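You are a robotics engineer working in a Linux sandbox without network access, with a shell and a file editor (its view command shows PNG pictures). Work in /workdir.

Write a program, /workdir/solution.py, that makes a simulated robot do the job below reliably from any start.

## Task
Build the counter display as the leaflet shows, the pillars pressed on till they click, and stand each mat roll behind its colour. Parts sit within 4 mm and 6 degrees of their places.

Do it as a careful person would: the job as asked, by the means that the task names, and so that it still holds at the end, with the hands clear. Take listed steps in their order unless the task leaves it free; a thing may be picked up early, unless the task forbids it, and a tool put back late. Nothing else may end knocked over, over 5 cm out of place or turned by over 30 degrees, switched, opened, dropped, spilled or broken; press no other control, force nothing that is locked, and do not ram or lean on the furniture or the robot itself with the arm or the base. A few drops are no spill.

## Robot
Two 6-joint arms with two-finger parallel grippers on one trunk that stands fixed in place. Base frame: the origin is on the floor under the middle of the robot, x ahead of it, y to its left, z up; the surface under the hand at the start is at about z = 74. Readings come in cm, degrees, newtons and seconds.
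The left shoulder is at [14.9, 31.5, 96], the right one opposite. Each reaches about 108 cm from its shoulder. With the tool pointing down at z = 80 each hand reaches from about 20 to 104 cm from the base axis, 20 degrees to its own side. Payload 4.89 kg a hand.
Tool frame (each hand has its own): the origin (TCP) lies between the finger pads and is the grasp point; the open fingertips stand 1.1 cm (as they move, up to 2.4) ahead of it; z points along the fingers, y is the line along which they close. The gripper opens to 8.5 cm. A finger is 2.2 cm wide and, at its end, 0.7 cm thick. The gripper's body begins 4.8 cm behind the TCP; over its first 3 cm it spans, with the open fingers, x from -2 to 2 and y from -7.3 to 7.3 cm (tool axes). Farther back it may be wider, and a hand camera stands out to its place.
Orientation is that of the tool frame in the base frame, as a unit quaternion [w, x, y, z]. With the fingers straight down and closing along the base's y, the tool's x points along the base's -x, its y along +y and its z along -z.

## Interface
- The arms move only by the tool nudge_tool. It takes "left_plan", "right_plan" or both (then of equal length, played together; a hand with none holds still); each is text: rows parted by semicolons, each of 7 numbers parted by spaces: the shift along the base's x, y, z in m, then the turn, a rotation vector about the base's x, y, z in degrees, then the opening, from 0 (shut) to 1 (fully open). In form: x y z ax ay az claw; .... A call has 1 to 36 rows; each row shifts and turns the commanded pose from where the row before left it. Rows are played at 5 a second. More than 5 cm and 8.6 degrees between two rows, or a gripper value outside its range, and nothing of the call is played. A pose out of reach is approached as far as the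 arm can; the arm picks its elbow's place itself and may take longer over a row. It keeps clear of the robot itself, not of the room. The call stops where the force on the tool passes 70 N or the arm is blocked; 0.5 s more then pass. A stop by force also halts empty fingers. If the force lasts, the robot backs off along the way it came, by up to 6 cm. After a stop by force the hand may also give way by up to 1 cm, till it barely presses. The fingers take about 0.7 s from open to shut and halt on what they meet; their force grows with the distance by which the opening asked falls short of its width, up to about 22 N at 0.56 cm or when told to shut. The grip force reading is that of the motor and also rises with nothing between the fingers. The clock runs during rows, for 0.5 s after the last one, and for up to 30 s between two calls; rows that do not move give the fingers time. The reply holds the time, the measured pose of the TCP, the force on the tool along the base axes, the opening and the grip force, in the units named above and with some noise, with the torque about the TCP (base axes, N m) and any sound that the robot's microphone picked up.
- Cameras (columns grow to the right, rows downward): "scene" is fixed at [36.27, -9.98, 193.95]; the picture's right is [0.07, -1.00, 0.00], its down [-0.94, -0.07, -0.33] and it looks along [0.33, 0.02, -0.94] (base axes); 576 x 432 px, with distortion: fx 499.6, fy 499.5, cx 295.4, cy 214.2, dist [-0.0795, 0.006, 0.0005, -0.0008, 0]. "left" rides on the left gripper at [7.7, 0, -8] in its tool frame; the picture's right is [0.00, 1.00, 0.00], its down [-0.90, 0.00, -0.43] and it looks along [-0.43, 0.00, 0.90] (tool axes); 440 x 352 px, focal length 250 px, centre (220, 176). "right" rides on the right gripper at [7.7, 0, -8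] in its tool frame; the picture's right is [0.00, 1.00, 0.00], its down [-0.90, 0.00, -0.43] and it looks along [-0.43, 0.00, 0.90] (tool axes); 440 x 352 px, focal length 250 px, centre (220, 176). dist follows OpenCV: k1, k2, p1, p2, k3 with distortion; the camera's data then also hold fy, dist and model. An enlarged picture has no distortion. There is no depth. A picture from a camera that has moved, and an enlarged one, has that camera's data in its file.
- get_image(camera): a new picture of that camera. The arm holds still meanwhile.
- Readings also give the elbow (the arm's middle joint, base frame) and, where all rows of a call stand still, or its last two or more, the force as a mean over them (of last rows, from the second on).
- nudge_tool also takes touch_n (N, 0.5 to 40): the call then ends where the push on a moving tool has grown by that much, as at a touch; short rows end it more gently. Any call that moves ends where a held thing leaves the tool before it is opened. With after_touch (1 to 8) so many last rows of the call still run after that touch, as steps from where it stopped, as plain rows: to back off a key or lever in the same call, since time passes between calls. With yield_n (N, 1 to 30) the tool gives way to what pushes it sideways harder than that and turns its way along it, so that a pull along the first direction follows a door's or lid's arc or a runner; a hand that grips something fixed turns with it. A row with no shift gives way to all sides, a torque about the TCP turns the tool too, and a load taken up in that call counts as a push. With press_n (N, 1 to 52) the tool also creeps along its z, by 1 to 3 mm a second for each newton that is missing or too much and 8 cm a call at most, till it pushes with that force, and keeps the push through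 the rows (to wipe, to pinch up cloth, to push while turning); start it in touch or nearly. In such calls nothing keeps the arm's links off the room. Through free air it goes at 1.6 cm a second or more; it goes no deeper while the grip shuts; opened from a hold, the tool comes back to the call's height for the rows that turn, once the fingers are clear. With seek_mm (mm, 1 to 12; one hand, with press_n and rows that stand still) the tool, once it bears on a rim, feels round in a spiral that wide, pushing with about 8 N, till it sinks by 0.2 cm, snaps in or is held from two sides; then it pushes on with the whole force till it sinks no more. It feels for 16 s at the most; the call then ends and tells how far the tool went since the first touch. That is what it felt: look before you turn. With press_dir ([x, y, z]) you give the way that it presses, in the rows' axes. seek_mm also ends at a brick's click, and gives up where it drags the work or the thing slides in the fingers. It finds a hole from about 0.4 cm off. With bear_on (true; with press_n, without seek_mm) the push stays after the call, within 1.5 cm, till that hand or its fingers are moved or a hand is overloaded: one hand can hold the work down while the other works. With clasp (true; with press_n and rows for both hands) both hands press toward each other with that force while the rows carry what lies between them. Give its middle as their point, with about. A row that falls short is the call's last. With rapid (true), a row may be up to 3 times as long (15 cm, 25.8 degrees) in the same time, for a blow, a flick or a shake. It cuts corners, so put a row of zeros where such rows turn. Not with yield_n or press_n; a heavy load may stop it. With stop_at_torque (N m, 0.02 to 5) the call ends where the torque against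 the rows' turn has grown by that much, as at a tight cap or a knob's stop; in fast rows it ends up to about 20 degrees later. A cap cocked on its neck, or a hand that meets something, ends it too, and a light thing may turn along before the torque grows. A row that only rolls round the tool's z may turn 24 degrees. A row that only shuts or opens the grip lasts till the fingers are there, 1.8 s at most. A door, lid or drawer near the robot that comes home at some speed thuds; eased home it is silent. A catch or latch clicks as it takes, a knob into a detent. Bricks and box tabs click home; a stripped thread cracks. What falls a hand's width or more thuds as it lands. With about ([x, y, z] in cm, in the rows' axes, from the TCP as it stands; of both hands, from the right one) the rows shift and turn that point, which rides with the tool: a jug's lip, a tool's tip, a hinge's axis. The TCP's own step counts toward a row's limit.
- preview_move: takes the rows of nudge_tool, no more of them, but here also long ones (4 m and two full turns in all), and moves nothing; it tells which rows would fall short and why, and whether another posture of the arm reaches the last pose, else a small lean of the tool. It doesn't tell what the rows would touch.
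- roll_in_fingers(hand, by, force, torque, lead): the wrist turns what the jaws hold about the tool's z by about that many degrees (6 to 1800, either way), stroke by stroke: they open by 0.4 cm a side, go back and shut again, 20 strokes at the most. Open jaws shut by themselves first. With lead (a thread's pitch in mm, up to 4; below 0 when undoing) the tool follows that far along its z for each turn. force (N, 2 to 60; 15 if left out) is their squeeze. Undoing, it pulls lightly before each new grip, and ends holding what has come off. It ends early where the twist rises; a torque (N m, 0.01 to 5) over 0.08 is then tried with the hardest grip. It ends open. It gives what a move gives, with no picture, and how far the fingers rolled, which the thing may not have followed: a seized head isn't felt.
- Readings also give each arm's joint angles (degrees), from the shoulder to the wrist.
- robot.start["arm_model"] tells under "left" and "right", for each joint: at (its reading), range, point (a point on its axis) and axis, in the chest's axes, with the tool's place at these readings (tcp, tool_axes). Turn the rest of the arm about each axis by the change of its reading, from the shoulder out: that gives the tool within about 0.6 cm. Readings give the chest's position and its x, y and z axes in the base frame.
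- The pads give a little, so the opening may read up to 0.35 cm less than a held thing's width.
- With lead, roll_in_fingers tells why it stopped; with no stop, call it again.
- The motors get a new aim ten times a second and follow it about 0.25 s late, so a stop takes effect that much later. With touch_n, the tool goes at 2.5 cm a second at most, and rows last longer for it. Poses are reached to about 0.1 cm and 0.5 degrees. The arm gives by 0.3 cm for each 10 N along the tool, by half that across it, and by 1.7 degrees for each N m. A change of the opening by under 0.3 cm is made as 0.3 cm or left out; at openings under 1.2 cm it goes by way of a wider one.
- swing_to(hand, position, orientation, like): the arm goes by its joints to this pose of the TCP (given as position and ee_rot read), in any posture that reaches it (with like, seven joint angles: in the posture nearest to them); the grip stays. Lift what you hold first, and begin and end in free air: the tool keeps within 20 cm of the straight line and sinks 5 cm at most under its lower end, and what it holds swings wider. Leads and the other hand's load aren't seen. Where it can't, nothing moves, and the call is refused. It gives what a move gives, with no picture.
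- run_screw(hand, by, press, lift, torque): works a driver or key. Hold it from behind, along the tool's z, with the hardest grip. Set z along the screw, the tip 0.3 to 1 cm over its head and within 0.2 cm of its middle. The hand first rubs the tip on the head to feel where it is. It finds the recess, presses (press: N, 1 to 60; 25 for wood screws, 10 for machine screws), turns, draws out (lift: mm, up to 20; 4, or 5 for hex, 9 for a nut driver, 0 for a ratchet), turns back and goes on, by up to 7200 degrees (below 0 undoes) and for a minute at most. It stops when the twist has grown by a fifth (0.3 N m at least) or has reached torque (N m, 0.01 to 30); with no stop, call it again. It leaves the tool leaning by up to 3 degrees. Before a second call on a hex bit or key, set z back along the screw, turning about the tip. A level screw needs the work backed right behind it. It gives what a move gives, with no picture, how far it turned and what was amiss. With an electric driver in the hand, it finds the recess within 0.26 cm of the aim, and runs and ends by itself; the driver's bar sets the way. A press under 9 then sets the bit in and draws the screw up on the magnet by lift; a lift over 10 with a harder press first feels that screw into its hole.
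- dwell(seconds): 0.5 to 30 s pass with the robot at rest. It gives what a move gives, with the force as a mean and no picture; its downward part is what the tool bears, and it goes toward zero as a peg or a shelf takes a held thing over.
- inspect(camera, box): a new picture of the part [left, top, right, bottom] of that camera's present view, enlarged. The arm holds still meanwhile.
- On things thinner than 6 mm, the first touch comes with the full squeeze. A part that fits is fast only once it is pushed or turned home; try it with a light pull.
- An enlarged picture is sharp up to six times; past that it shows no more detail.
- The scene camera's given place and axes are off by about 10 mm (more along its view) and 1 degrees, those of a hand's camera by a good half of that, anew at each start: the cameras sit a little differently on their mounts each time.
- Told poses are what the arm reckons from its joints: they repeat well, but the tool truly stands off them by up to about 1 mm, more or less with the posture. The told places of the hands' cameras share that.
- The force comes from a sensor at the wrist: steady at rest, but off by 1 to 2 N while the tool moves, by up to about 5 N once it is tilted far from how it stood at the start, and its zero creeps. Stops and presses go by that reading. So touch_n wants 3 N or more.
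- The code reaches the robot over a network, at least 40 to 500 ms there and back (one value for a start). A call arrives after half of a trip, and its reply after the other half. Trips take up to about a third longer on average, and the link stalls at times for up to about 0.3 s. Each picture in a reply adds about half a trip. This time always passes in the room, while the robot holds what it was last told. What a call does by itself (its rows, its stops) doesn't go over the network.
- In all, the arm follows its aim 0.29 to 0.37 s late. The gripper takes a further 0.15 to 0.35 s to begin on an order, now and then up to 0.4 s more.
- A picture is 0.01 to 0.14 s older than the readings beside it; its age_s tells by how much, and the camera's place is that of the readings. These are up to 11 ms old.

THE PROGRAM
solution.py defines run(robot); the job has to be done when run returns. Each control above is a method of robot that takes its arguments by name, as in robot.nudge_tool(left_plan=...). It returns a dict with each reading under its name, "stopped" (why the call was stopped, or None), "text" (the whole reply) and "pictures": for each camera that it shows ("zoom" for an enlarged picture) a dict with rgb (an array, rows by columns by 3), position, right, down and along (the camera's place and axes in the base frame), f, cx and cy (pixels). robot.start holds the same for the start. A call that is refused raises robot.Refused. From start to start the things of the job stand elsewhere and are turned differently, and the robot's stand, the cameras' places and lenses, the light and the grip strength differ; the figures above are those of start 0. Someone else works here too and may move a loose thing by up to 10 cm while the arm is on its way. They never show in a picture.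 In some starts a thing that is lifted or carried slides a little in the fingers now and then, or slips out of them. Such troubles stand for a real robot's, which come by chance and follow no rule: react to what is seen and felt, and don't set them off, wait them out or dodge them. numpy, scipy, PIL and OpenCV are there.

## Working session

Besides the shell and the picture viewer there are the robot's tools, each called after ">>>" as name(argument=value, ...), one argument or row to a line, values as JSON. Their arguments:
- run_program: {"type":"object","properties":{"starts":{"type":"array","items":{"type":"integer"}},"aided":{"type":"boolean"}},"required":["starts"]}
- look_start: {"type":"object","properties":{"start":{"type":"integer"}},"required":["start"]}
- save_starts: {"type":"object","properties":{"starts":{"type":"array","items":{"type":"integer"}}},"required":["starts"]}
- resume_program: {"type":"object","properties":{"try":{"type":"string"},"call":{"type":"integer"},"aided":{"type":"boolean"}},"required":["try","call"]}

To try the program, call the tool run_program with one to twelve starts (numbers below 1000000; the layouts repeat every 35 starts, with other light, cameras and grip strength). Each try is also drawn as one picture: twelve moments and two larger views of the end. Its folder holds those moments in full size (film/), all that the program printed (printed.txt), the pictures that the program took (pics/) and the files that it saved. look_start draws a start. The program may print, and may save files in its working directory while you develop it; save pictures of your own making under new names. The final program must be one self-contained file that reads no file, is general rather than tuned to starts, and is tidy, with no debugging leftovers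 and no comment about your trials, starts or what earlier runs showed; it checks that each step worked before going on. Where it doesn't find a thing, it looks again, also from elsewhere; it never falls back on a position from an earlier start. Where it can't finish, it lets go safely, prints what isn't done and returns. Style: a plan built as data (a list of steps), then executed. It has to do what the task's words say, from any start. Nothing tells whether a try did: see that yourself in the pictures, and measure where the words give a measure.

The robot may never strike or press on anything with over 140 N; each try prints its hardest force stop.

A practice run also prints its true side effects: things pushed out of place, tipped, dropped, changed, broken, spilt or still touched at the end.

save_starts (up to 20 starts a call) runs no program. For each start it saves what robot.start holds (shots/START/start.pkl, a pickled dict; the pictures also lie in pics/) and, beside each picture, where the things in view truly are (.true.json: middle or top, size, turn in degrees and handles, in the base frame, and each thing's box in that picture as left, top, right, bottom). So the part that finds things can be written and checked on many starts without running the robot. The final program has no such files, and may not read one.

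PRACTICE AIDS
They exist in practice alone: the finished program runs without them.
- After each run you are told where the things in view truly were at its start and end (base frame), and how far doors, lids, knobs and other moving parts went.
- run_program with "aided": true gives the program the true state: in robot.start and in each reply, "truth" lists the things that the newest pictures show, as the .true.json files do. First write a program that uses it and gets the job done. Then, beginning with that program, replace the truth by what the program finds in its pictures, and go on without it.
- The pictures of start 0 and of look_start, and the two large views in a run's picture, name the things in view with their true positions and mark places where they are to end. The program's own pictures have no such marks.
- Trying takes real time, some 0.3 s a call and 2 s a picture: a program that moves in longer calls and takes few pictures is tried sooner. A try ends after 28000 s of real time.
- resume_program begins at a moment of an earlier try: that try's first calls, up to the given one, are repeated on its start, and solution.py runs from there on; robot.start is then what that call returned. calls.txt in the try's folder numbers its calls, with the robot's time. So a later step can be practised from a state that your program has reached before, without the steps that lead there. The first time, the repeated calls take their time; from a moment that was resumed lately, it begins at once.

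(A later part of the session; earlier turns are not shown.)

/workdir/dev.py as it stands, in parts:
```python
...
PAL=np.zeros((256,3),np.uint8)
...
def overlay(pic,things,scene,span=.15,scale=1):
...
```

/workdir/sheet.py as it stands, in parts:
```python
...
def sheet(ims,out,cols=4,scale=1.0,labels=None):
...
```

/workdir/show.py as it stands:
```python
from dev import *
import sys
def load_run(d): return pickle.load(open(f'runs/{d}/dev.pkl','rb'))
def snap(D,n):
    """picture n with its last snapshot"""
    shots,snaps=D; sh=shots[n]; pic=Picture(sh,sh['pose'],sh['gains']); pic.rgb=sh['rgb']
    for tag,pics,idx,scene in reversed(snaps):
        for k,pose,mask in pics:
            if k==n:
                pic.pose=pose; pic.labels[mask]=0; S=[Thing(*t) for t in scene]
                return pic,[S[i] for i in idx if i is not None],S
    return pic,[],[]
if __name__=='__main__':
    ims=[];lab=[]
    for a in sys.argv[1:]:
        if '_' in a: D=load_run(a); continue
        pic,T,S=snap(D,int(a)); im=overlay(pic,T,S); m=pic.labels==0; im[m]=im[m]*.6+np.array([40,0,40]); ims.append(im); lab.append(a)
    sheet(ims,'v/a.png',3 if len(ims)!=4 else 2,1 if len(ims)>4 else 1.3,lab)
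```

>>> run_program(
  starts=[78,81,82,83,84,85,86,87,88,89,90,91],
  aided=true,
)

```text
start 78: the program ran to its end; ended at 728 s after 291 calls; force stops 0; side effects: none; picture: runs/039_start78/film.png
truly, at the start (base frame, cm): display base middle [74.4, -6.4, 75.5], turned -2.0 degrees; mat roll middle [75.4, 20.4, 82.1], turned 32.0 degrees; mat roll middle [67.6, 18.0, 82.1], turned 82.0 degrees; header card middle [94.5, 25.2, 83.1], turned -126.0 degrees; mat roll middle [73.0, 28.2, 82.1], turned -118.0 degrees; mat roll middle [72.7, 15.3, 82.1], turned 132.0 degrees; hole deck middle [83.0, -35.9, 75.3], turned 159.0 degrees; mat roll middle [78.1, 25.5, 82.1], turned -68.0 degrees; mat roll middle [70.3, 23.1, 82.1], turned -18.0 degrees; pillar middle [77.8, -17.5, 77.5], turned -110.0 degrees; pillar middle [62.2, -24.7, 77.5], turned -94.0 degrees; pillar middle [61.6, -35.5, 77.5], turned -106.0 degrees; pillar middle [61.2, -31.1, 77.5], turned -100.0 degrees; roll holder middle [72.8, 21.7, 75.6], turned -118.0 degrees
truly, at the end (base frame, cm): display base middle [74.3, -6.3, 75.5], turned -2.0 degrees; mat roll middle [68.3, -10.4, 82.7], turned 15.0 degrees; mat roll middle [68.7, -4.7, 82.7], turned 49.0 degrees; header card middle [74.6, -0.7, 90.1], turned 178.0 degrees; mat roll middle [74.4, -4.8, 82.7], turned -148.0 degrees; mat roll middle [74.1, -10.5, 82.7], turned 40.0 degrees; hole deck middle [74.4, -6.4, 83.3], turned -2.0 degrees; mat roll middle [80.1, -4.9, 82.7], turned 137.0 degrees; mat roll middle [79.9, -10.8, 82.7], turned -36.0 degrees; pillar middle [84.9, -1.0, 79.6], turned -98.0 degrees; pillar middle [84.5, -12.4, 79.6], turned -81.0 degrees; pillar middle [63.7, -11.6,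 79.6], turned -93.0 degrees; pillar middle [64.2, -0.2, 79.6], turned -73.0 degrees
the front pink roll: the pink roll has slipped out of the fingers
The display is built.

start 81: the program ran to its end; ended at 1153 s after 410 calls; force stops 0; side effects: none; picture: runs/039_start81/film.png
truly, at the start (base frame, cm): display base middle [86.7, -0.5, 75.5], turned 1.0 degrees; mat roll middle [82.2, 23.8, 82.1], turned 61.0 degrees; mat roll middle [76.6, 17.8, 82.1], turned 111.0 degrees; header card middle [102.0, 29.6, 83.1], turned -103.0 degrees; mat roll middle [76.3, 29.4, 82.1], turned -89.0 degrees; mat roll middle [82.4, 18.0, 82.1], turned 161.0 degrees; hole deck middle [94.9, -28.9, 75.3], turned 108.0 degrees; mat roll middle [82.1, 29.6, 82.1], turned -39.0 degrees; mat roll middle [76.4, 23.6, 82.1], turned 11.0 degrees; pillar middle [78.4, -15.6, 75.0], turned -178.0 degrees; pillar middle [78.5, -20.9, 77.5], turned -81.0 degrees; pillar middle [75.3, -29.5, 77.5], turned -82.0 degrees; pillar middle [76.7, -35.0, 75.0], turned -158.0 degrees; roll holder middle [79.3, 23.7, 75.6], turned -89.0 degrees
truly, at the end (base frame, cm): display base middle [86.7, -0.5, 75.5], turned 1.0 degrees; mat roll middle [80.8, 1.0, 82.7], turned 17.0 degrees; mat roll middle [80.9, -4.8, 82.7], turned 101.0 degrees; header card middle [86.7, 5.1, 90.1], turned -179.0 degrees; mat roll middle [86.8, -4.8, 82.7], turned -119.0 degrees; mat roll middle [86.8, 1.0, 82.7], turned 72.0 degrees; hole deck middle [86.7, -0.6, 83.3], turned 1.0 degrees; mat roll middle [92.5, 1.1, 82.7], turned 59.0 degrees; mat roll middle [92.5, -4.8, 82.7], turned -18.0 degrees; pillar middle [76.3, 5.1, 79.6], turned 165.0 degrees; pillar middle [97.1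, 5.3, 79.6], turned -65.0 degrees; pillar middle [97.2, -6.1, 79.6], turned -67.0 degrees; pillar middle [76.4, -6.3, 79.6], turned -164.0 degrees
the back purple roll: the purple roll has shifted too far in the fingers
the back purple roll: the purple roll has shifted too far in the fingers
the back purple roll: the purple roll has shifted too far in the fingers
the back purple roll: the purple roll has shifted too far in the fingers
the header card in its slot: the card is not where it was
The display is built.

start 82: the program ran to its end; ended at 680 s after 280 calls; force stops 0; side effects: none; picture: runs/039_start82/film.png
truly, at the start (base frame, cm): display base middle [86.7, 2.4, 75.5], turned -7.0 degrees; mat roll middle [79.8, 30.5, 82.1], turned 79.0 degrees; mat roll middle [76.2, 23.1, 82.1], turned 129.0 degrees; header card middle [97.8, 26.2, 83.1], turned -79.0 degrees; mat roll middle [72.5, 34.1, 82.1], turned -71.0 degrees; mat roll middle [81.7, 25.0, 82.1], turned 179.0 degrees; hole deck middle [93.1, -22.7, 75.3], turned 3.0 degrees; mat roll middle [78.0, 36.0, 82.1], turned -21.0 degrees; mat roll middle [74.3, 28.6, 82.1], turned 29.0 degrees; pillar middle [67.6, -10.9, 77.5], turned -108.0 degrees; pillar middle [74.2, -16.7, 75.0], turned -41.0 degrees; pillar middle [66.0, -25.1, 77.5], turned -90.0 degrees; pillar middle [76.3, -32.8, 77.5], turned -99.0 degrees; roll holder middle [77.1, 29.6, 75.6], turned -71.0 degrees; card holder middle [97.8, 26.2, 75.7], turned -79.0 degrees
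truly, at the end (base frame, cm): display base middle [86.5, 2.6, 75.5], turned -9.0 degrees; mat roll middle [81.0, 5.1, 82.7], turned 25.0 degrees; mat roll middle [80.2, -0.5, 82.7], turned 120.0 degrees; header card middle [87.4, 8.2, 90.1], turned -9.0 degrees; mat roll middle [85.8, -1.5, 82.7], turned -95.0 degrees; mat roll middle [86.7, 4.3, 82.7], turned 65.0 degrees; hole deck middle [86.5, 2.6, 83.3], turned -9.0 degrees; mat roll middle [91.4, -2.3, 82.7], turned 75.0 degrees; mat roll middle [92.5, 3.4, 82.7], turned 20.0 degrees; pillar middle [97.6, 6.7, 79.6], turned -87.0 degrees; pillar middle [75.3, -1.4, 79.6], turned 19.0 degrees; pillar middle [77.1, 9.8, 79.6], turned -68.0 degrees; pillar middle [95.9, -4.6, 79.6], turned -93.0 degrees
pillar 4 on its stud: the pillar is not where it was
The display is built.

start 83: the program ran to its end; ended at 631 s after 265 calls; force stops 0; side effects: none; picture: runs/039_start83/film.png
truly, at the start (base frame, cm): display base middle [85.5, 5.1, 75.5], turned -176.0 degrees; mat roll middle [84.8, 27.3, 82.1], turned 63.0 degrees; mat roll middle [79.3, 21.2, 82.1], turned 113.0 degrees; header card middle [96.4, 32.2, 83.1], turned -82.0 degrees; mat roll middle [78.7, 32.7, 82.1], turned -87.0 degrees; mat roll middle [85.1, 21.5, 82.1], turned 163.0 degrees; hole deck middle [89.8, -26.6, 75.3], turned -117.0 degrees; mat roll middle [84.4, 33.1, 82.1], turned -37.0 degrees; mat roll middle [79.0, 27.0, 82.1], turned 13.0 degrees; pillar middle [73.9, -8.7, 77.5], turned -78.0 degrees; pillar middle [67.6, -16.6, 77.5], turned -103.0 degrees; pillar middle [73.3, -22.1, 75.0], turned -92.0 degrees; pillar middle [66.4, -26.8, 77.5], turned -65.0 degrees
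truly, at the end (base frame, cm): display base middle [85.4, 5.1, 75.5], turned -176.0 degrees; mat roll middle [90.9, 9.7, 82.7], turned 143.0 degrees; mat roll middle [91.3, 4.0, 82.7], turned 58.0 degrees; header card middle [85.8, -0.8, 90.1], turned 4.0 degrees; mat roll middle [85.1, 9.4, 82.7], turned -82.0 degrees; mat roll middle [85.5, 3.6, 82.7], turned 152.0 degrees; hole deck middle [85.4, 5.1, 83.3], turned -176.0 degrees; mat roll middle [79.2, 8.9, 82.7], turned -78.0 degrees; mat roll middle [79.8, 3.1, 82.7], turned -12.0 degrees; pillar middle [95.4, 11.6, 79.6], turned -58.0 degrees; pillar middle [74.6, 10.0, 79.6], turned -84.0 degrees; pillar middle [75.5, -1.4, 79.6], turned -157.0 degrees; pillar middle [96.2, 0.2, 79.6], turned -46.0 degrees
The display is built.

start 84: the program ran to its end; ended at 647 s after 276 calls; force stops 0; side effects: none; picture: runs/039_start84/film.png
truly, at the start (base frame, cm): display base middle [88.9, -9.0, 75.5], turned -18.0 degrees; mat roll middle [81.0, 21.5, 82.1], turned 81.0 degrees; mat roll middle [77.6, 14.0, 82.1], turned 131.0 degrees; header card middle [96.9, 13.7, 83.1], turned -84.0 degrees; mat roll middle [73.5, 24.9, 82.1], turned -69.0 degrees; mat roll middle [83.0, 16.1, 82.1], turned -179.0 degrees; hole deck middle [90.8, -38.5, 75.3], turned 60.0 degrees; mat roll middle [79.0, 26.9, 82.1], turned -19.0 degrees; mat roll middle [75.6, 19.5, 82.1], turned 31.0 degrees; pillar middle [69.4, -14.7, 75.0], turned -126.0 degrees; pillar middle [73.0, -32.6, 77.5], turned -122.0 degrees; pillar middle [72.4, -24.4, 77.5], turned -118.0 degrees; pillar middle [68.2, -42.8, 75.0], turned 1.0 degrees
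truly, at the end (base frame, cm): display base middle [88.8, -9.0, 75.5], turned -18.0 degrees; mat roll middle [83.7, -5.6, 82.7], turned 18.0 degrees; mat roll middle [81.9, -11.1, 82.7], turned 113.0 degrees; header card middle [90.5, -3.8, 90.1], turned -18.0 degrees; mat roll middle [87.5, -12.9, 82.7], turned -88.0 degrees; mat roll middle [89.1, -7.3, 82.7], turned 147.0 degrees; hole deck middle [88.7, -8.9, 83.3], turned -18.0 degrees; mat roll middle [94.7, -9.1, 82.7], turned 52.0 degrees; mat roll middle [92.9, -14.8, 82.7], turned -32.0 degrees; pillar middle [77.1, -11.2, 79.6], turned 148.0 degrees; pillar middle [100.4, -6.7, 79.6], turned -110.0 degrees; pillar middle [96.9, -17.6, 79.6], turned -106.0 degrees; pillar middle [80.6, -0.3, 79.6], turned -152.0 degrees
The display is built.

start 85: the program ran to its end; ended at 583 s after 249 calls; force stops 0; side effects: none; picture: runs/039_start85/film.png
truly, at the start (base frame, cm): display base middle [82.6, -10.2, 75.5], turned -14.0 degrees; mat roll middle [81.5, 17.3, 82.1], turned 94.0 degrees; mat roll middle [80.0, 9.2, 82.1], turned 144.0 degrees; header card middle [98.2, 23.8, 83.1], turned -102.0 degrees; mat roll middle [73.5, 18.8, 82.1], turned -56.0 degrees; mat roll middle [84.8, 12.5, 82.1], turned -166.0 degrees; hole deck middle [88.9, -43.9, 75.3], turned 7.0 degrees; mat roll middle [78.2, 22.1, 82.1], turned -6.0 degrees; mat roll middle [76.7, 14.0, 82.1], turned 44.0 degrees; pillar middle [77.9, -26.4, 75.0], turned 29.0 degrees; pillar middle [68.0, -24.9, 77.5], turned -100.0 degrees; pillar middle [68.5, -38.0, 77.5], turned -72.0 degrees; pillar middle [84.6, -30.9, 77.5], turned -71.0 degrees; roll holder middle [79.1, 15.6, 75.6], turned -56.0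 degrees
truly, at the end (base frame, cm): display base middle [82.6, -10.2, 75.5], turned -14.0 degrees; mat roll middle [77.3, -7.3, 82.7], turned 51.0 degrees; mat roll middle [75.8, -12.9, 82.7], turned 130.0 degrees; header card middle [84.0, -4.7, 90.1], turned 166.0 degrees; mat roll middle [81.6, -14.3, 82.7], turned -69.0 degrees; mat roll middle [83.1, -8.7, 82.7], turned -135.0 degrees; hole deck middle [82.6, -10.2, 83.3], turned -14.0 degrees; mat roll middle [88.6, -10.1, 82.7], turned 40.0 degrees; mat roll middle [87.2, -15.7, 82.7], turned 76.0 degrees; pillar middle [71.2, -13.3, 79.6], turned -165.0 degrees; pillar middle [91.4, -18.2, 79.6], turned -98.0 degrees; pillar middle [73.9, -2.2, 79.6], turned -41.0 degrees; pillar middle [94.1, -7.1, 79.6], turned -55.0 degrees
The display is built.

start 86: the program ran to its end; ended at 782 s after 305 calls; force stops 0; side effects: none; picture: runs/039_start86/film.png
truly, at the start (base frame, cm): display base middle [79.1, 6.1, 75.5], turned -25.0 degrees; mat roll middle [78.3, 33.5, 82.1], turned 44.0 degrees; mat roll middle [71.1, 29.6, 82.1], turned 94.0 degrees; header card middle [98.6, 36.9, 83.1], turned -123.0 degrees; mat roll middle [74.4, 40.7, 82.1], turned -106.0 degrees; mat roll middle [76.6, 27.9, 82.1], turned 144.0 degrees; hole deck middle [78.6, -25.3, 75.3], turned -91.0 degrees; mat roll middle [79.9, 39.1, 82.1], turned -56.0 degrees; mat roll middle [72.7, 35.1, 82.1], turned -6.0 degrees; pillar middle [61.2, -1.8, 77.5], turned -89.0 degrees; pillar middle [66.3, -16.0, 77.5], turned -125.0 degrees; pillar middle [63.2, -22.3, 77.5], turned -76.0 degrees; pillar middle [67.4, -21.6, 77.5], turned -70.0 degrees; roll holder middle [75.5, 34.3, 75.6],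 turned -106.0 degrees
truly, at the end (base frame, cm): display base middle [79.2, 6.1, 75.5], turned -25.0 degrees; mat roll middle [78.3, 33.5, 82.1], turned 44.0 degrees; mat roll middle [71.1, 29.6, 82.1], turned 94.0 degrees; header card middle [98.6, 36.9, 83.1], turned -123.0 degrees; mat roll middle [77.3, 2.3, 82.7], turned -146.0 degrees; mat roll middle [84.1, 22.0, 81.5], turned 23.0 degrees; hole deck middle [79.1, 6.2, 83.3], turned -25.0 degrees; mat roll middle [85.0, 5.2, 82.7], turned 38.0 degrees; mat roll middle [82.7, -0.1, 82.7], turned -61.0 degrees; pillar middle [91.0, 6.9, 79.6], turned -69.0 degrees; pillar middle [86.2, -3.5, 79.6], turned -119.0 degrees; pillar middle [72.1, 15.6, 79.6], turned -41.0 degrees; pillar middle [67.3, 5.3, 79.6], turned -65.0 degrees
the back pink roll: the pink roll has shifted too far in the fingers
the back pink roll: the pink roll has shifted too far in the fingers
the back pink roll: the pink roll has shifted too far in the fingers
the back pink roll: the pink roll has shifted too far in the fingers
the back pink roll: the pink roll has shifted too far in the fingers
gave up on the back pink roll
Not done: the back pink roll, the front red roll, the back red roll, the header card in its slot

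start 87: the program ran to its end; ended at 598 s after 269 calls; force stops 0; side effects: none; picture: runs/039_start87/film.png
truly, at the start (base frame, cm): display base middle [82.0, 0.0, 75.5], turned -90.0 degrees; mat roll middle [85.9, 28.3, 82.1], turned 78.0 degrees; mat roll middle [82.1, 21.0, 82.1], turned 128.0 degrees; header card middle [106.9, 27.5, 83.1], turned -84.0 degrees; mat roll middle [78.6, 32.1, 82.1], turned -72.0 degrees; mat roll middle [87.7, 22.8, 82.1], turned 178.0 degrees; hole deck middle [87.9, -30.6, 75.3], turned -106.0 degrees; mat roll middle [84.1, 33.8, 82.1], turned -22.0 degrees; mat roll middle [80.4, 26.5, 82.1], turned 28.0 degrees; pillar middle [69.7, -5.8, 75.0], turned 129.0 degrees; pillar middle [72.1, -16.5, 75.0], turned -152.0 degrees; pillar middle [71.9, -28.2, 75.0], turned -175.0 degrees; pillar middle [69.7, -34.0, 77.5], turned -81.0 degrees
truly, at the end (base frame, cm): display base middle [82.0, 0.0, 75.5], turned -90.0 degrees; mat roll middle [77.8, 5.9, 82.7], turned 33.0 degrees; mat roll middle [83.6, 5.9, 82.7], turned 82.0 degrees; header card middle [87.6, -0.1, 90.1], turned -90.0 degrees; mat roll middle [83.5, 0.1, 82.7], turned -88.0 degrees; mat roll middle [77.8, 0.1, 82.7], turned -167.0 degrees; hole deck middle [81.9, 0.0, 83.3], turned -90.0 degrees; mat roll middle [83.5, -5.7, 82.7], turned 68.0 degrees; mat roll middle [77.6, -5.8, 82.7], turned 28.0 degrees; pillar middle [76.3, 10.4, 79.6], turned -149.0 degrees; pillar middle [87.6, -10.4, 79.6], turned 150.0 degrees; pillar middle [76.2, -10.4, 79.6], turned 151.0 degrees; pillar middle [87.7, 10.4, 79.6], turned -51.0 degrees
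The display is built.

start 88: the program ran to its end; ended at 583 s after 258 calls; force stops 0; side effects: none; picture: runs/039_start88/film.png
truly, at the start (base frame, cm): display base middle [87.5, -4.7, 75.5], turned 84.0 degrees; mat roll middle [83.2, 23.2, 82.1], turned 30.0 degrees; mat roll middle [75.3, 21.1, 82.1], turned 80.0 degrees; header card middle [104.0, 26.7, 83.1], turned -84.0 degrees; mat roll middle [81.1, 31.1, 82.1], turned -120.0 degrees; mat roll middle [80.3, 18.2, 82.1], turned 130.0 degrees; hole deck middle [96.2, -39.1, 75.3], turned -108.0 degrees; mat roll middle [86.1, 28.2, 82.1], turned -70.0 degrees; mat roll middle [78.2, 26.1, 82.1], turned -20.0 degrees; pillar middle [82.8, -20.6, 77.5], turned -105.0 degrees; pillar middle [72.5, -23.8, 77.5], turned -97.0 degrees; pillar middle [78.4, -32.8, 77.5], turned -83.0 degrees; pillar middle [73.2, -39.3, 77.5], turned -116.0 degrees
truly, at the end (base frame, cm): display base middle [87.5, -4.7, 75.5], turned 84.0 degrees; mat roll middle [85.2, -10.3, 82.7], turned -21.0 degrees; mat roll middle [91.0, -11.0, 82.7], turned 75.0 degrees; header card middle [81.8, -4.2, 90.1], turned -96.0 degrees; mat roll middle [85.8, -4.5, 82.7], turned -169.0 degrees; mat roll middle [91.8, -5.3, 82.7], turned 169.0 degrees; hole deck middle [87.5, -4.8, 83.3], turned 84.0 degrees; mat roll middle [86.6, 1.1, 82.7], turned -121.0 degrees; mat roll middle [92.3, 0.6, 82.7], turned -87.0 degrees; pillar middle [92.1, -15.7, 79.6], turned -97.0 degrees; pillar middle [94.3, 5.0, 79.6], turned -88.0 degrees; pillar middle [83.0, 6.2, 79.6], turned -60.0 degrees; pillar middle [80.7, -14.5, 79.6], turned -92.0 degrees
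The display is built.

start 89: the program ran to its end; ended at 526 s after 251 calls; force stops 0; side effects: none; picture: runs/039_start89/film.png
truly, at the start (base frame, cm): display base middle [77.9, -12.9, 75.5], turned -177.0 degrees; mat roll middle [76.1, 13.1, 82.1], turned 46.0 degrees; mat roll middle [69.1, 8.9, 82.1], turned 96.0 degrees; header card middle [94.5, 11.4, 83.1], turned -87.0 degrees; mat roll middle [71.9, 20.1, 82.1], turned -104.0 degrees; mat roll middle [74.7, 7.4, 82.1], turned 146.0 degrees; hole deck middle [83.8, -40.3, 75.3], turned -161.0 degrees; mat roll middle [77.6, 18.7, 82.1], turned -54.0 degrees; mat roll middle [70.5, 14.5, 82.1], turned -4.0 degrees; pillar middle [63.9, -26.4, 77.5], turned -97.0 degrees; pillar middle [67.0, -32.8, 77.5], turned -105.0 degrees; pillar middle [73.7, -25.2, 77.5], turned -101.0 degrees; pillar middle [66.1, -46.1, 77.5], turned -56.0 degrees; roll holder middle [73.3, 13.8, 75.6], turned -104.0 degrees
truly, at the end (base frame, cm): display base middle [77.9, -12.9, 75.5], turned -177.0 degrees; mat roll middle [83.5, -8.2, 82.7], turned 64.0 degrees; mat roll middle [83.8, -14.1, 82.7], turned 69.0 degrees; header card middle [78.2, -18.6, 90.1], turned 4.0 degrees; mat roll middle [77.7, -8.6, 82.7], turned -86.0 degrees; mat roll middle [78.0, -14.3, 82.7], turned 133.0 degrees; hole deck middle [77.8, -12.8, 83.3], turned -176.0 degrees; mat roll middle [72.1, -14.7, 82.7], turned -16.0 degrees; pillar middle [88.6, -18.0, 79.6], turned -94.0 degrees; pillar middle [67.8, -19.1, 79.6], turned -102.0 degrees; pillar middle [67.2, -7.8, 79.6], turned -82.0 degrees; pillar middle [87.9, -6.6, 79.6], turned -22.0 degrees
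The display is built.

start 90: the program ran to its end; ended at 706 s after 262 calls; force stops 0; side effects: none; picture: runs/039_start90/film.png
truly, at the start (base frame, cm): display base middle [81.2, 11.0, 75.5], turned -107.0 degrees; mat roll middle [79.9, 40.3, 82.1], turned 75.0 degrees; mat roll middle [75.8, 33.2, 82.1], turned 125.0 degrees; header card middle [92.5, 39.7, 83.1], turned -89.0 degrees; mat roll middle [72.8, 44.4, 82.1], turned -75.0 degrees; mat roll middle [81.4, 34.7, 82.1], turned 175.0 degrees; hole deck middle [86.6, -21.0, 75.3], turned -79.0 degrees; mat roll middle [78.4, 45.9, 82.1], turned -25.0 degrees; mat roll middle [74.3, 38.8, 82.1], turned 25.0 degrees; pillar middle [66.2, 3.7, 75.0], turned -83.0 degrees; pillar middle [67.2, -9.7, 77.5], turned -53.0 degrees; pillar middle [66.5, -15.7, 75.0], turned 117.0 degrees; pillar middle [63.6, -25.4, 75.0], turned -10.0 degrees; roll holder middle [77.1, 39.6, 75.6], turned -75.0 degrees; card holder middle [92.5, 39.7, 75.7], turned -89.0 degrees
truly, at the end (base frame, cm): display base middle [81.1, 10.9, 75.5], turned -108.0 degrees; mat roll middle [78.8, 17.8, 82.7], turned -3.0 degrees; mat roll middle [84.4, 16.1, 82.7], turned 3.0 degrees; header card middle [86.5, 9.2, 90.1], turned -108.0 degrees; mat roll middle [82.6, 10.4, 82.7], turned -108.0 degrees; mat roll middle [77.1, 12.3, 82.7], turned 52.0 degrees; hole deck middle [81.1, 11.0, 83.3], turned -108.0 degrees; mat roll middle [80.7, 5.0, 82.7], turned 77.0 degrees; mat roll middle [75.4, 6.7, 82.7], turned -8.0 degrees; pillar middle [72.5, 2.7, 79.6], turned 163.0 degrees; pillar middle [89.7, 19.1, 79.6], turned -26.0 degrees; pillar middle [83.4, -0.7, 79.6], turned -169.0 degrees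; pillar middle [78.8, 22.5, 79.6], turned -154.0 degrees
The display is built.

start 91: the program ran to its end; ended at 657 s after 272 calls; force stops 0; side effects: none; picture: runs/039_start91/film.png
truly, at the start (base frame, cm): display base middle [79.0, -6.3, 75.5], turned -169.0 degrees; mat roll middle [71.0, 16.6, 82.1], turned 69.0 degrees; mat roll middle [66.1, 10.0, 82.1], turned 119.0 degrees; header card middle [86.2, 25.2, 83.1], turned -106.0 degrees; mat roll middle [64.4, 21.4, 82.1], turned -81.0 degrees; mat roll middle [71.8, 10.8, 82.1], turned 169.0 degrees; hole deck middle [82.3, -31.5, 75.3], turned -85.0 degrees; mat roll middle [70.1, 22.3, 82.1], turned -31.0 degrees; mat roll middle [65.2, 15.7, 82.1], turned 19.0 degrees; pillar middle [64.0, -22.9, 77.5], turned -92.0 degrees; pillar middle [68.9, -22.3, 77.5], turned -76.0 degrees; pillar middle [69.7, -36.9, 75.0], turned 82.0 degrees; pillar middle [64.0, -31.4, 75.0], turned 143.0 degrees; roll holder middle [68.1, 16.1, 75.6], turned -81.0 degrees; card holder middle [86.2, 25.2, 75.7], turned -106.0 degrees
truly, at the end (base frame, cm): display base middle [79.0, -6.3, 75.5], turned -169.0 degrees; mat roll middle [83.9, -1.1, 82.7], turned 154.0 degrees; mat roll middle [84.9, -6.7, 82.7], turned 69.0 degrees; header card middle [80.1, -11.9, 90.1], turned -169.0 degrees; mat roll middle [78.2, -2.1, 82.7], turned -85.0 degrees; mat roll middle [79.3, -7.9, 82.7], turned 164.0 degrees; hole deck middle [79.0, -6.3, 83.3], turned -169.0 degrees; mat roll middle [72.5, -3.2, 82.7], turned -66.0 degrees; mat roll middle [73.5, -8.9, 82.7], turned -1.0 degrees; pillar middle [88.2, 1.2, 79.6], turned -67.0 degrees; pillar middle [90.3, -10.0, 79.6], turned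 -66.0 degrees; pillar middle [69.8, -13.9, 79.6], turned -170.0 degrees; pillar middle [67.7, -2.7, 79.6], turned -153.0 degrees
The display is built.
```

```bash
cd /workdir && python3 sm.py 039 | cut -c1-260; grep -n -B3 '!!' runs/039_start86/log.txt | cut -c1-230 | head -40;  grep -n -B3 '!!' runs/039_start81/log.txt | cut -c1-230 | head -40
```

```text
start78 P1:L15 P2:R15 P3:L15 P4:L15 do:R-0 fp:R20 bp:L20 fp:L20x0 fp:R20 bp:L20 fr:R20 br:L20 hc:L0(slid0.3/6) 728.1s  | pill0.11/0x4 deck0.14/0x1 roll0.25/0x6 card0.14/0x1 
start81 P1:L30 P2:R30 P3:L45 P4:R45 do:R15 fp:R20 bp:L20x0(! the purple roll has shifted too f) bp:L30x0(! the purple roll has shifted too f) bp:L30x0(! the purple roll has shifted too f) bp:L30x0(! the purple roll has shifted too f) bp:L20 fp:L20 bp:L20 fr:R2
start82 P1:L30(seek) P2:R30 P3:R15(seek) P4:R45x0(! the pillar is not where it was) P4:R55 do:R30 fp:L20 bp:L20 fp:L20 bp:L20 fr:R20 br:L20 hc:L40 680.2s  | pill0.13/0x4 deck0.00/0x1 roll0.23/0x6 card0.03/0x1 
start83 P1:L15 P2:R30 P3:L15 P4:R45(seek) do:R-15 br:L20 fr:L20 bp:L20 fp:L20 bp:L20 fp:L20 hc:L20 630.4s  | pill0.13/0x4 deck0.00/0x1 roll0.12/0x6 card0.21/2x1 
start84 P1:R30 P2:R15 P3:R45 P4:L45 do:R15 fp:R20 bp:L45x2 fp:R20 bp:R20 fr:R20 br:L20 hc:L55 647.1s  | pill0.12/0x4 deck0.14/0x1 roll0.26/0x6 card0.23/2x1 
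start85 P1:R15 P2:R15 P3:R15 P4:R65 do:R0 fp:R20 bp:L30 fp:R20 bp:L20 fr:L20 br:L20 hc:L55 582.5s  | pill0.12/0x4 deck0.00/0x1 roll0.16/0x6 card0.04/0x1 
start86 P1:L15 P2:L15 P3:R15 P4:L15 do:R15 fp:L20 bp:L20 fp:L20 bp:L20x0(! the pink roll has shifted too far) bp:L20x0(! the pink roll has shifted too far) bp:L20x0(! the pink roll has shifted too far) bp:L10x0(! the pink roll has shifted too far) bp:L30x0(! t
start87 P1:R30 P2:R45 P3:L45 P4:L45 do:R-15 bp:L20 bp:L20 fp:L20 br:L20 fp:L20 fr:L20 hc:L55 597.6s  | pill0.11/0x4 deck0.10/0x1 roll0.20/0x6 card0.14/0x1 
start88 P1:L15 P2:R15 P3:R15 P4:R15 do:R-45R-0(moved) fr:R20 fp:R30 fp:L30 br:L20 bp:L20 bp:L20 hc:L55 583.2s  | pill0.10/0x4 deck0.10/0x1 roll0.20/0x6 card0.10/0x1 
start89 P1:R15 P2:R15 P3:R15 P4:R15 do:R-0 br:R20 fr:L20 bp:L20 fp:L20 bp:L20 fp:L20 hc:L40 525.5s  | pill0.12/0x4 deck0.14/0x1 roll0.20/0x6 card0.01/0x1 
start90 P1:L15 P2:R45 P3:R45(seek) P4:L65 do:R-30 bp:L20 bp:L20 br:L20 fp:L20 fp:L20 fr:L20 hc:L0 705.6s  | pill0.12/0x4 deck0.10/0x1 roll0.18/0x6 card0.06/0x1 
start91 P1:L15 P2:R15 P3:R45 P4:R45 do:R-0x2 br:R20 fr:L20 bp:L20 fp:L20 bp:L20 fp:L20 hc:L20 656.6s  | pill0.12/0x4 deck0.00/0x1 roll0.14/0x6 card0.01/0x1 
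67- 415.4 #169   PICK pink roll left grip 4 tilt 20 at [76.60 27.92 74.60] cost 0.3
68- 415.4 #170    settle pink roll True pic 41 moved [-.04 .06 0] sup 0.76 err [-.04 .08 0] tilt 0.0/0
69- 420.2 #172    . l 5 None   p [76.68, 27.79, 88.29] F [-0.3, 0.8, 0.9] gap 4.72
70: 433.5 #177    !! sight_in Trouble the pink roll has shifted too far in the fingers
--
78- 502.1 #199   PICK pink roll left grip 5 tilt 20 at [83.99 22.01 74.12] cost 0.0
79- 502.1 #200    settle pink roll True pic 50 moved [-.05 .03 0] sup 0.75 err [-.15 .03 .12] tilt 0.1/0
80- 506.9 #202    . l 5 None   p [83.5, 22.04, 89.16] F [-0.8, 0.8, 0.1] gap 4.68
81: 516.2 #207    !! sight_in Trouble the pink roll has shifted too far in the fingers
--
89- 584.2 #229   PICK pink roll left grip 4 tilt 20 at [84.21 22.08 74.13] cost 0.0
90- 584.2 #230    settle pink roll True pic 59 moved [-.06 .02 0] sup 0.72 err [-.10 .05 .13] tilt 0.5/0
91- 588.8 #232    . l 5 None   p [83.76, 21.96, 87.88] F [0.1, 0.9, -0.2] gap 4.68
92: 598.4 #237    !! sight_in Trouble the pink roll has shifted too far in the fingers
--
100- 665.6 #259   PICK pink roll left grip 2 tilt 10 at [84 21.84 74.15] cost 0.0
101- 665.6 #260    settle pink roll True pic 68 moved [-.03 .06 0] sup 0.73 err [-.15 .01 .15] tilt 0.2/0
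102- 670.2 #262    . l 5 None   p [83.75, 21.95, 87.94] F [-0.4, 0.7, 0.6] gap 4.68
103: 679.1 #267    !! sight_in Trouble the pink roll has shifted too far in the fingers
--
111- 746.1 #289   PICK pink roll left grip 6 tilt 30 at [84.10 22.02 74.16] cost 0.0
112- 746.1 #290    settle pink roll True pic 77 moved [-.08 .05 0] sup 0.80 err [-.12 .04 .16] tilt 0.3/0
113- 750.8 #292    . l 5 None   p [83.66, 22.08, 87.87] F [-0.8, 1.0, -0.4] gap 4.68
114: 760.0 #297    !! sight_in Trouble the pink roll has shifted too far in the fingers
57- 399.4 #144    settle purple roll True pic 36 moved [-.02 -.01 0] sup 0.69 err [-.08 -.11 0] tilt 0.0/0
58- 404.8 #146    . l 5 None   p [82.2, 29.64, 88.46] F [0.3, 0.1, 0.1] gap 4.76
59- 417.5 #151   sight True pic 37 inhand [-.02 -.02 -.05] [-.15 -.03 .05] sup 0.59 carrier [-.03 -.26] 0.05 sup 0.97 err [-.01 -.14 .07] tilt 0.2/0 | err [-.07 -.13 0] yaw 0.4
60: 421.4 #153    !! sight_in Trouble the purple roll has shifted too far in the fingers
--
68- 495.6 #175   PICK purple roll left grip 6 tilt 30 at [83.94 38.22 73.88] cost 0.0
69- 495.6 #176    settle purple roll True pic 46 moved [.19 -.04 0] sup 0.66 err [.21 -.07 -.12] tilt 0.4/0
70- 500.8 #178    . l 5 None   p [83.73, 38.17, 87.56] F [-0.3, -0.1, 0.3] gap 4.73
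71: 510.4 #183    !! sight_in Trouble the purple roll has shifted too far in the fingers
--
80- 597.6 #205   PICK purple roll left grip 7 tilt 30 at [83.84 38.11 89] cost 0.0
81- 597.6 #206    settle purple roll True pic 55 moved [.12 -.03 0] sup 0.66 err [.11 -.11 0] tilt 0.4/0
82- 602.7 #208    . l 5 None   p [83.29, 38.11, 88.96] F [0.3, -0.3, 0.8] gap 4.73
83: 612.3 #213    !! sight_in Trouble the purple roll has shifted too far in the fingers
--
91- 685.1 #235   PICK purple roll left grip 6 tilt 30 at [83.89 38.08 73.94] cost 0.0
92- 685.1 #236    settle purple roll True pic 64 moved [.14 -.02 0] sup 0.65 err [.12 -.07 -.06] tilt 0.2/0
93- 690.4 #238    . l 5 None   p [83.63, 37.98, 87.57] F [0.0, -0.4, 0.6] gap 4.73
94: 700.6 #243    !! sight_in Trouble the purple roll has shifted too far in the fingers
--
141- 975.1 #351 STEP the header card in its slot
142- 981.7 #352   PICK card left grip 25 tilt 55 at [101.84 29.50 75.60] cost 8.7
143- 988.4 #354    settle card False pic 93 moved [0 0 0] sup 0.42 err [-.16 -.10 0] yaw -0.2 tilt 0.0/0
144: 988.4 #354    !! pick_up Trouble the card is not where it was
```

```bash
cd /workdir && cat > t69.py <<'E'
from show import *
ims=[];lab=[]
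for run,ns in (('039_start86',(42,51,69,78)),('039_start81',(37,38,47,56))):
    D=load_run(run)
    for n in ns:
        pic,T,S=snap(D,n); ims+=[pic.rgb,PAL[pic.labels]]; lab+=[f'{run} {n}',str(pic.gains)]
sheet(ims,'v/a.png',4,1,lab)
E
python3 t69.py
```

```text
(no output)
```

View /workdir/v/a.png

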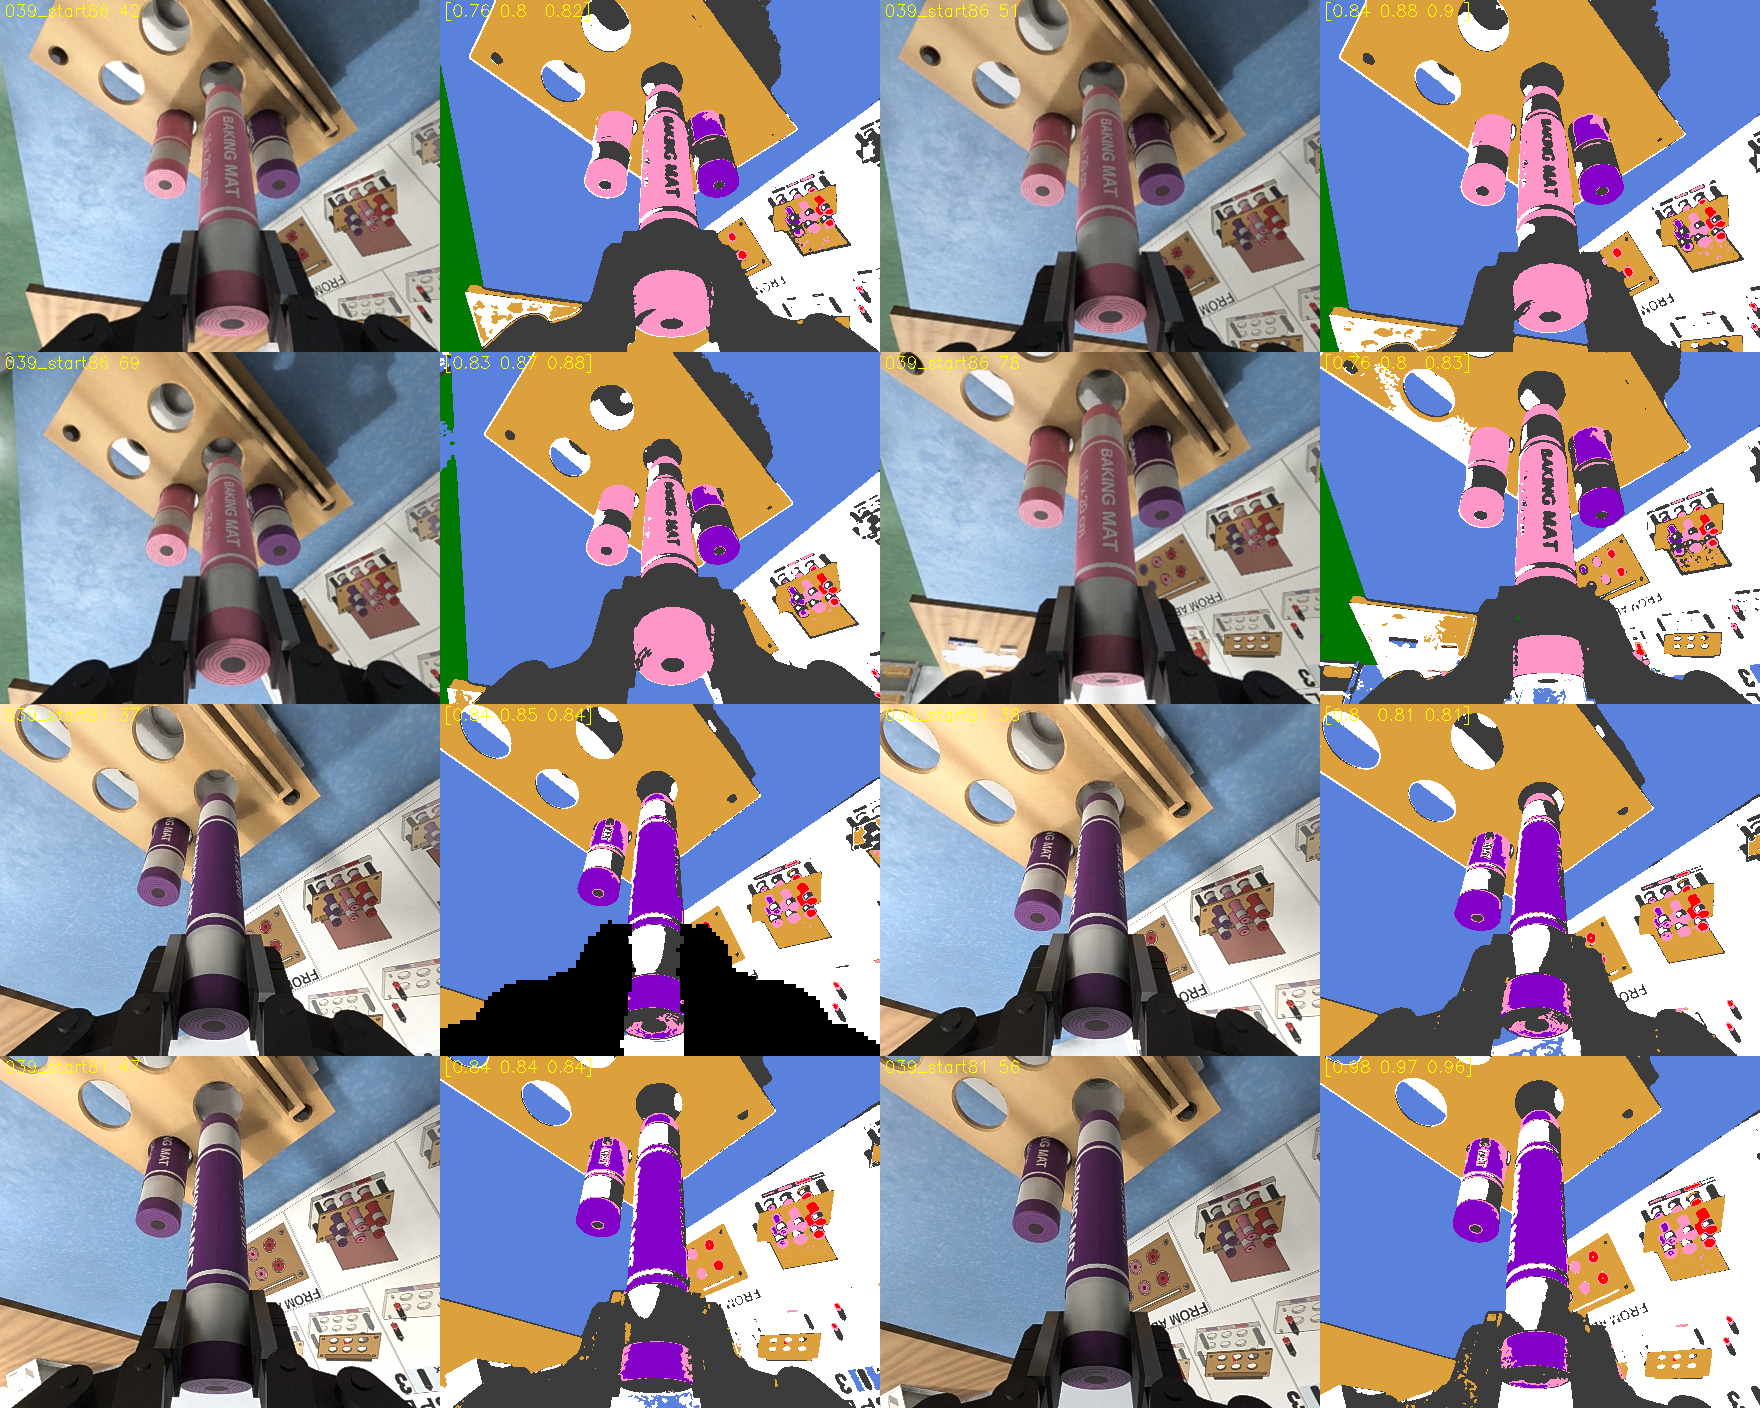

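```bash
cd /workdir && for f in t42 t36 t32 t43; do echo "## $f"; cat $f.py; done; python3 show.py 039_start81 93 && python3 - <<'E'
from show import *
D=load_run('039_start81'); pic,T,S=snap(D,93)
sheet([overlay(pic,T,S),PAL[pic.labels]],'v/a.png',2,1.5,['93',str(pic.gains)])
E
```

```text
## t42
# roll in-hand error when fitted from the true pose plus a simulated slide
from show import *
import dev, types, os
from multiprocessing import Pool
dev.between_pads=lambda tool,pose,hold: pose
exec(os.environ.get('X',''))
KIND=os.environ.get('KIND','roll'); H=7.5 if KIND=='roll' else 3.55
CASES=[(0,0),(1.3,0),(-1.3,0),(.4,4)]
def one(d):
    D=load_run(d); shots,snaps=D; seen=set(); out=[]
    for tag,pics,idx,scene in snaps:
        if tag!='sight' or KIND not in scene[idx[0]][0]: continue
        seen.add((idx[0],len(idx))); n=pics[0][0]
        for case,(slide,pitch) in enumerate(CASES):
            pic,T,S=snap(D,n); part=T[0]; marks=T[1:]; base=marks[0]
            pic.pose=pic.pose
            c=apply(part.pose,[0,0,H])
            q=min(shots[n]['truth'],key=lambda x:np.linalg.norm(c-x['centre']))
            b=[x for x in shots[n]['truth'] if x['name']==('hole deck' if KIND=='roll' else 'display base')]
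            if (d,n)==('025_start7',66) or q['tilt']>0 or not b or b[0]['tilt']>0 or part.pose[2,2]<0: break
            b=b[0]; mid=[0,0,1.3 if KIND=='roll' else 1.5]
            true=part.pose.copy(); ax=true[:3,2]; true=turn(*np.degrees(np.cross(ax,UP)))@true
            true[:3,3]=np.array(q['centre'])-H*UP
            if np.linalg.norm(apply(base.pose,mid)-b['centre'])>1: break
            part.pose=true@shift(*np.random.default_rng(n).normal(0,(.07,.07,.02))+slide*UP)
            arm=types.SimpleNamespace(load=part,tool=pic.pose@inv(CAMERA),grip=0,hold=lambda p:None)
            Fr=level_frame(arm.tool); part.pose=Fr@turn(y=pitch)@inv(Fr)@part.pose
            work=types.SimpleNamespace(all_but=lambda p:[t for t in S if t is not p],marks=lambda:marks,display=marks,things=S)
            dev.find_in_hand(work,arm,[pic])
            dev.relate(work,[pic],part,dev.play_in_hand(arm,part,dev.STEADY))
            eb=apply(base.pose,mid)-b['centre']; F=level_frame(arm.tool)[:3,:3]
            e=[(apply(part.pose,h*UP)-apply(true,h*UP)-eb)@F for h in (0,7)]
            out.append((case,n,e[0][0],e[1][0],e[0][2],(turn_between(true,part.pose)@F)[1]))
    return out
if __name__=='__main__':
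    ds=[d.split('/')[1] for r in sys.argv[1].split(',') for d in sorted(glob.glob(f'runs/{r}_*'))]
    v=np.array([x for r in Pool(2).map(one,ds) for x in r])
    for s in range(len(CASES)):
        w=v[v[:,0]==s,2:]; print(' ',CASES[s],'p50',np.median(abs(w),0),'p90',np.percentile(abs(w),90,0),'max',np.abs(w).max(0),'gross',((abs(w[:,0])>.3)|(abs(w[:,2])>.5)).sum(),'of',len(w))
## t36
# card / deck in-hand hypotheses from the true pose
from show import *
import dev, types, os
from multiprocessing import Pool
dev.between_pads=lambda tool,pose,hold: pose
exec(os.environ.get('X',''))
CASES=eval(os.environ.get('C','[(0,0,0)]'))
_s=dev.support
def one(d):
    D=load_run(d); shots,snaps=D; seen={}; out=[]
    for tag,pics,idx,scene in snaps:
        kind=scene[idx[0]][0]
        if tag!='sight' or kind not in WATCHED or seen.get(kind,0)>=1: continue
        seen[kind]=seen.get(kind,0)+1; n=pics[0][0]
        for case,(x,z,pitch) in enumerate(CASES):
            P=[snap(D,k)[0] for k,_,_ in pics]; _,T,S=snap(D,n); part=T[0]; marks=T[1:]
            for p,(k,_,_) in zip(P,pics): p.pose=told(shots[k])@MOUNT(shots,k)
            q=[t for k,_,_ in pics for t in shots[k]['truth'] if t['name']==('hole deck' if kind=='deck' else 'header card')][0]
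            if q['tilt']>1: break
            H=1.3 if kind=='deck' else 7.5
            true=shift(*q['centre']-H*UP)@turn(z=yaw_of(part.pose))
            arm=types.SimpleNamespace(load=part,tool=P[0].pose@inv(CAMERA),grip=0,hold=lambda p:None)
            Fr=level_frame(arm.tool); part.pose=Fr@shift(x,0,z)@turn(y=pitch)@inv(Fr)@true
            work=types.SimpleNamespace(all_but=lambda p:[t for t in S if t is not p],marks=lambda:marks,display=marks,things=S)
            dev.find_in_hand(work,arm,P); s=[round(_s([p],[part],S,.12),2) for p in P]
            dev.relate(work,P,part,dev.play_in_hand(arm,part,dev.STEADY))
            out.append((case,kind,d,n,np.abs(part.corners()-replace(part,pose=true).corners()).max(),s))
    return out
def MOUNT(shots,k):
    # the calibrated mount of the camera that took picture k
    best=None
    for j in (0,3):
        m=inv(told(shots[j]))@shots[j]['pose']; mk=inv(told(shots[k]))@shots[k]['pose']
        e=np.abs(m[:3,:3]-mk[:3,:3]).sum()
        if best is None or e<best[0]: best=(e,m)
    return best[1]
if __name__=='__main__':
    ds=[d.split('/')[1] for r in sys.argv[1].split(',') for d in sorted(glob.glob(f'runs/{r}_*'))]
    R=[x for r in Pool(2).map(one,ds) for x in r]
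    for c,case in enumerate(CASES):
        for kind in WATCHED:
            r=[x for x in R if x[0]==c and x[1]==kind]
            print(case,kind,len(r),np.percentile([x[4] for x in r],[50,90]),'sup',np.percentile([max(x[5]) for x in r],[0,10,50]),[(x[2][2:],x[3],round(x[4],2),x[5]) for x in r if x[4]>.45])
## t32
# support statistics per kind and tag over saved snapshots
from show import *
from multiprocessing import Pool
def one(d):
    D=load_run(d); shots,snaps=D; out=[]; cache={}
    for tag,pics,idx,scene in snaps:
        if d=='025_start11' and pics[0][0]>45: break
        S=[Thing(*t) for t in scene]; P=[]
        for k,pose,mask in pics:
            p=Picture(shots[k],pose,shots[k]['gains']); p.labels[mask]=0; P.append(p)
        for i in idx:
            if i is not None and S[i].kind in('deck','roll holder'): out.append((tag[:2]+' '+S[i].kind,support(P,[S[i]],S)))
    return out
if __name__=='__main__':
    ds=[d.split('/')[1] for r in sys.argv[1].split(',') for d in sorted(glob.glob(f'runs/{r}_*'))]
    R={}
    for r in Pool(2).map(one,ds):
        for k,v in r: R.setdefault(k,[]).append(v)
    print('; '.join(f'{k} {np.percentile(R[k],[0,2,10,50])}' for k in sorted(R)))
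## t43
import glob,re,sys,numpy as np
rows=[]
for r in sys.argv[1].split(','):
  for d in sorted(glob.glob(f'runs/{r}_*')):
    step=''
    for l in open(d+'/log.txt'):
        if 'STEP' in l: step=l.split('STEP')[1].strip(); step='pillar' if 'pillar ' in step and 'deck' not in step else 'deck' if 'deck' in step else 'card' if 'card' in step else 'roll'
        m=re.search(r'sight True pic (\d+).* sup (\S+) carrier .* sup (\S+)',l)
        if m: rows.append((step,'sight',float(m[2]),float(m[3]),d[5:],m[1]))
        m=re.search(r'CHECK pic (\d+).* sup (\S+) carrier (\S+)',l)
        if m: rows.append((step,'check',float(m[2]),float(m[3]),d[5:],m[1]))
for step in('pillar','deck','roll','card'):
    for tag in('sight','check'):
        R=[r for r in rows if r[:2]==(step,tag)]
        if R:
            for k,n in((2,'part'),(3,'carrier')):
                print(step,tag,n,len(R),'median',np.median([r[k] for r in R]),'low',[(r[k],r[4],r[5]) for r in sorted(R,key=lambda r:r[k])[:4]])
```

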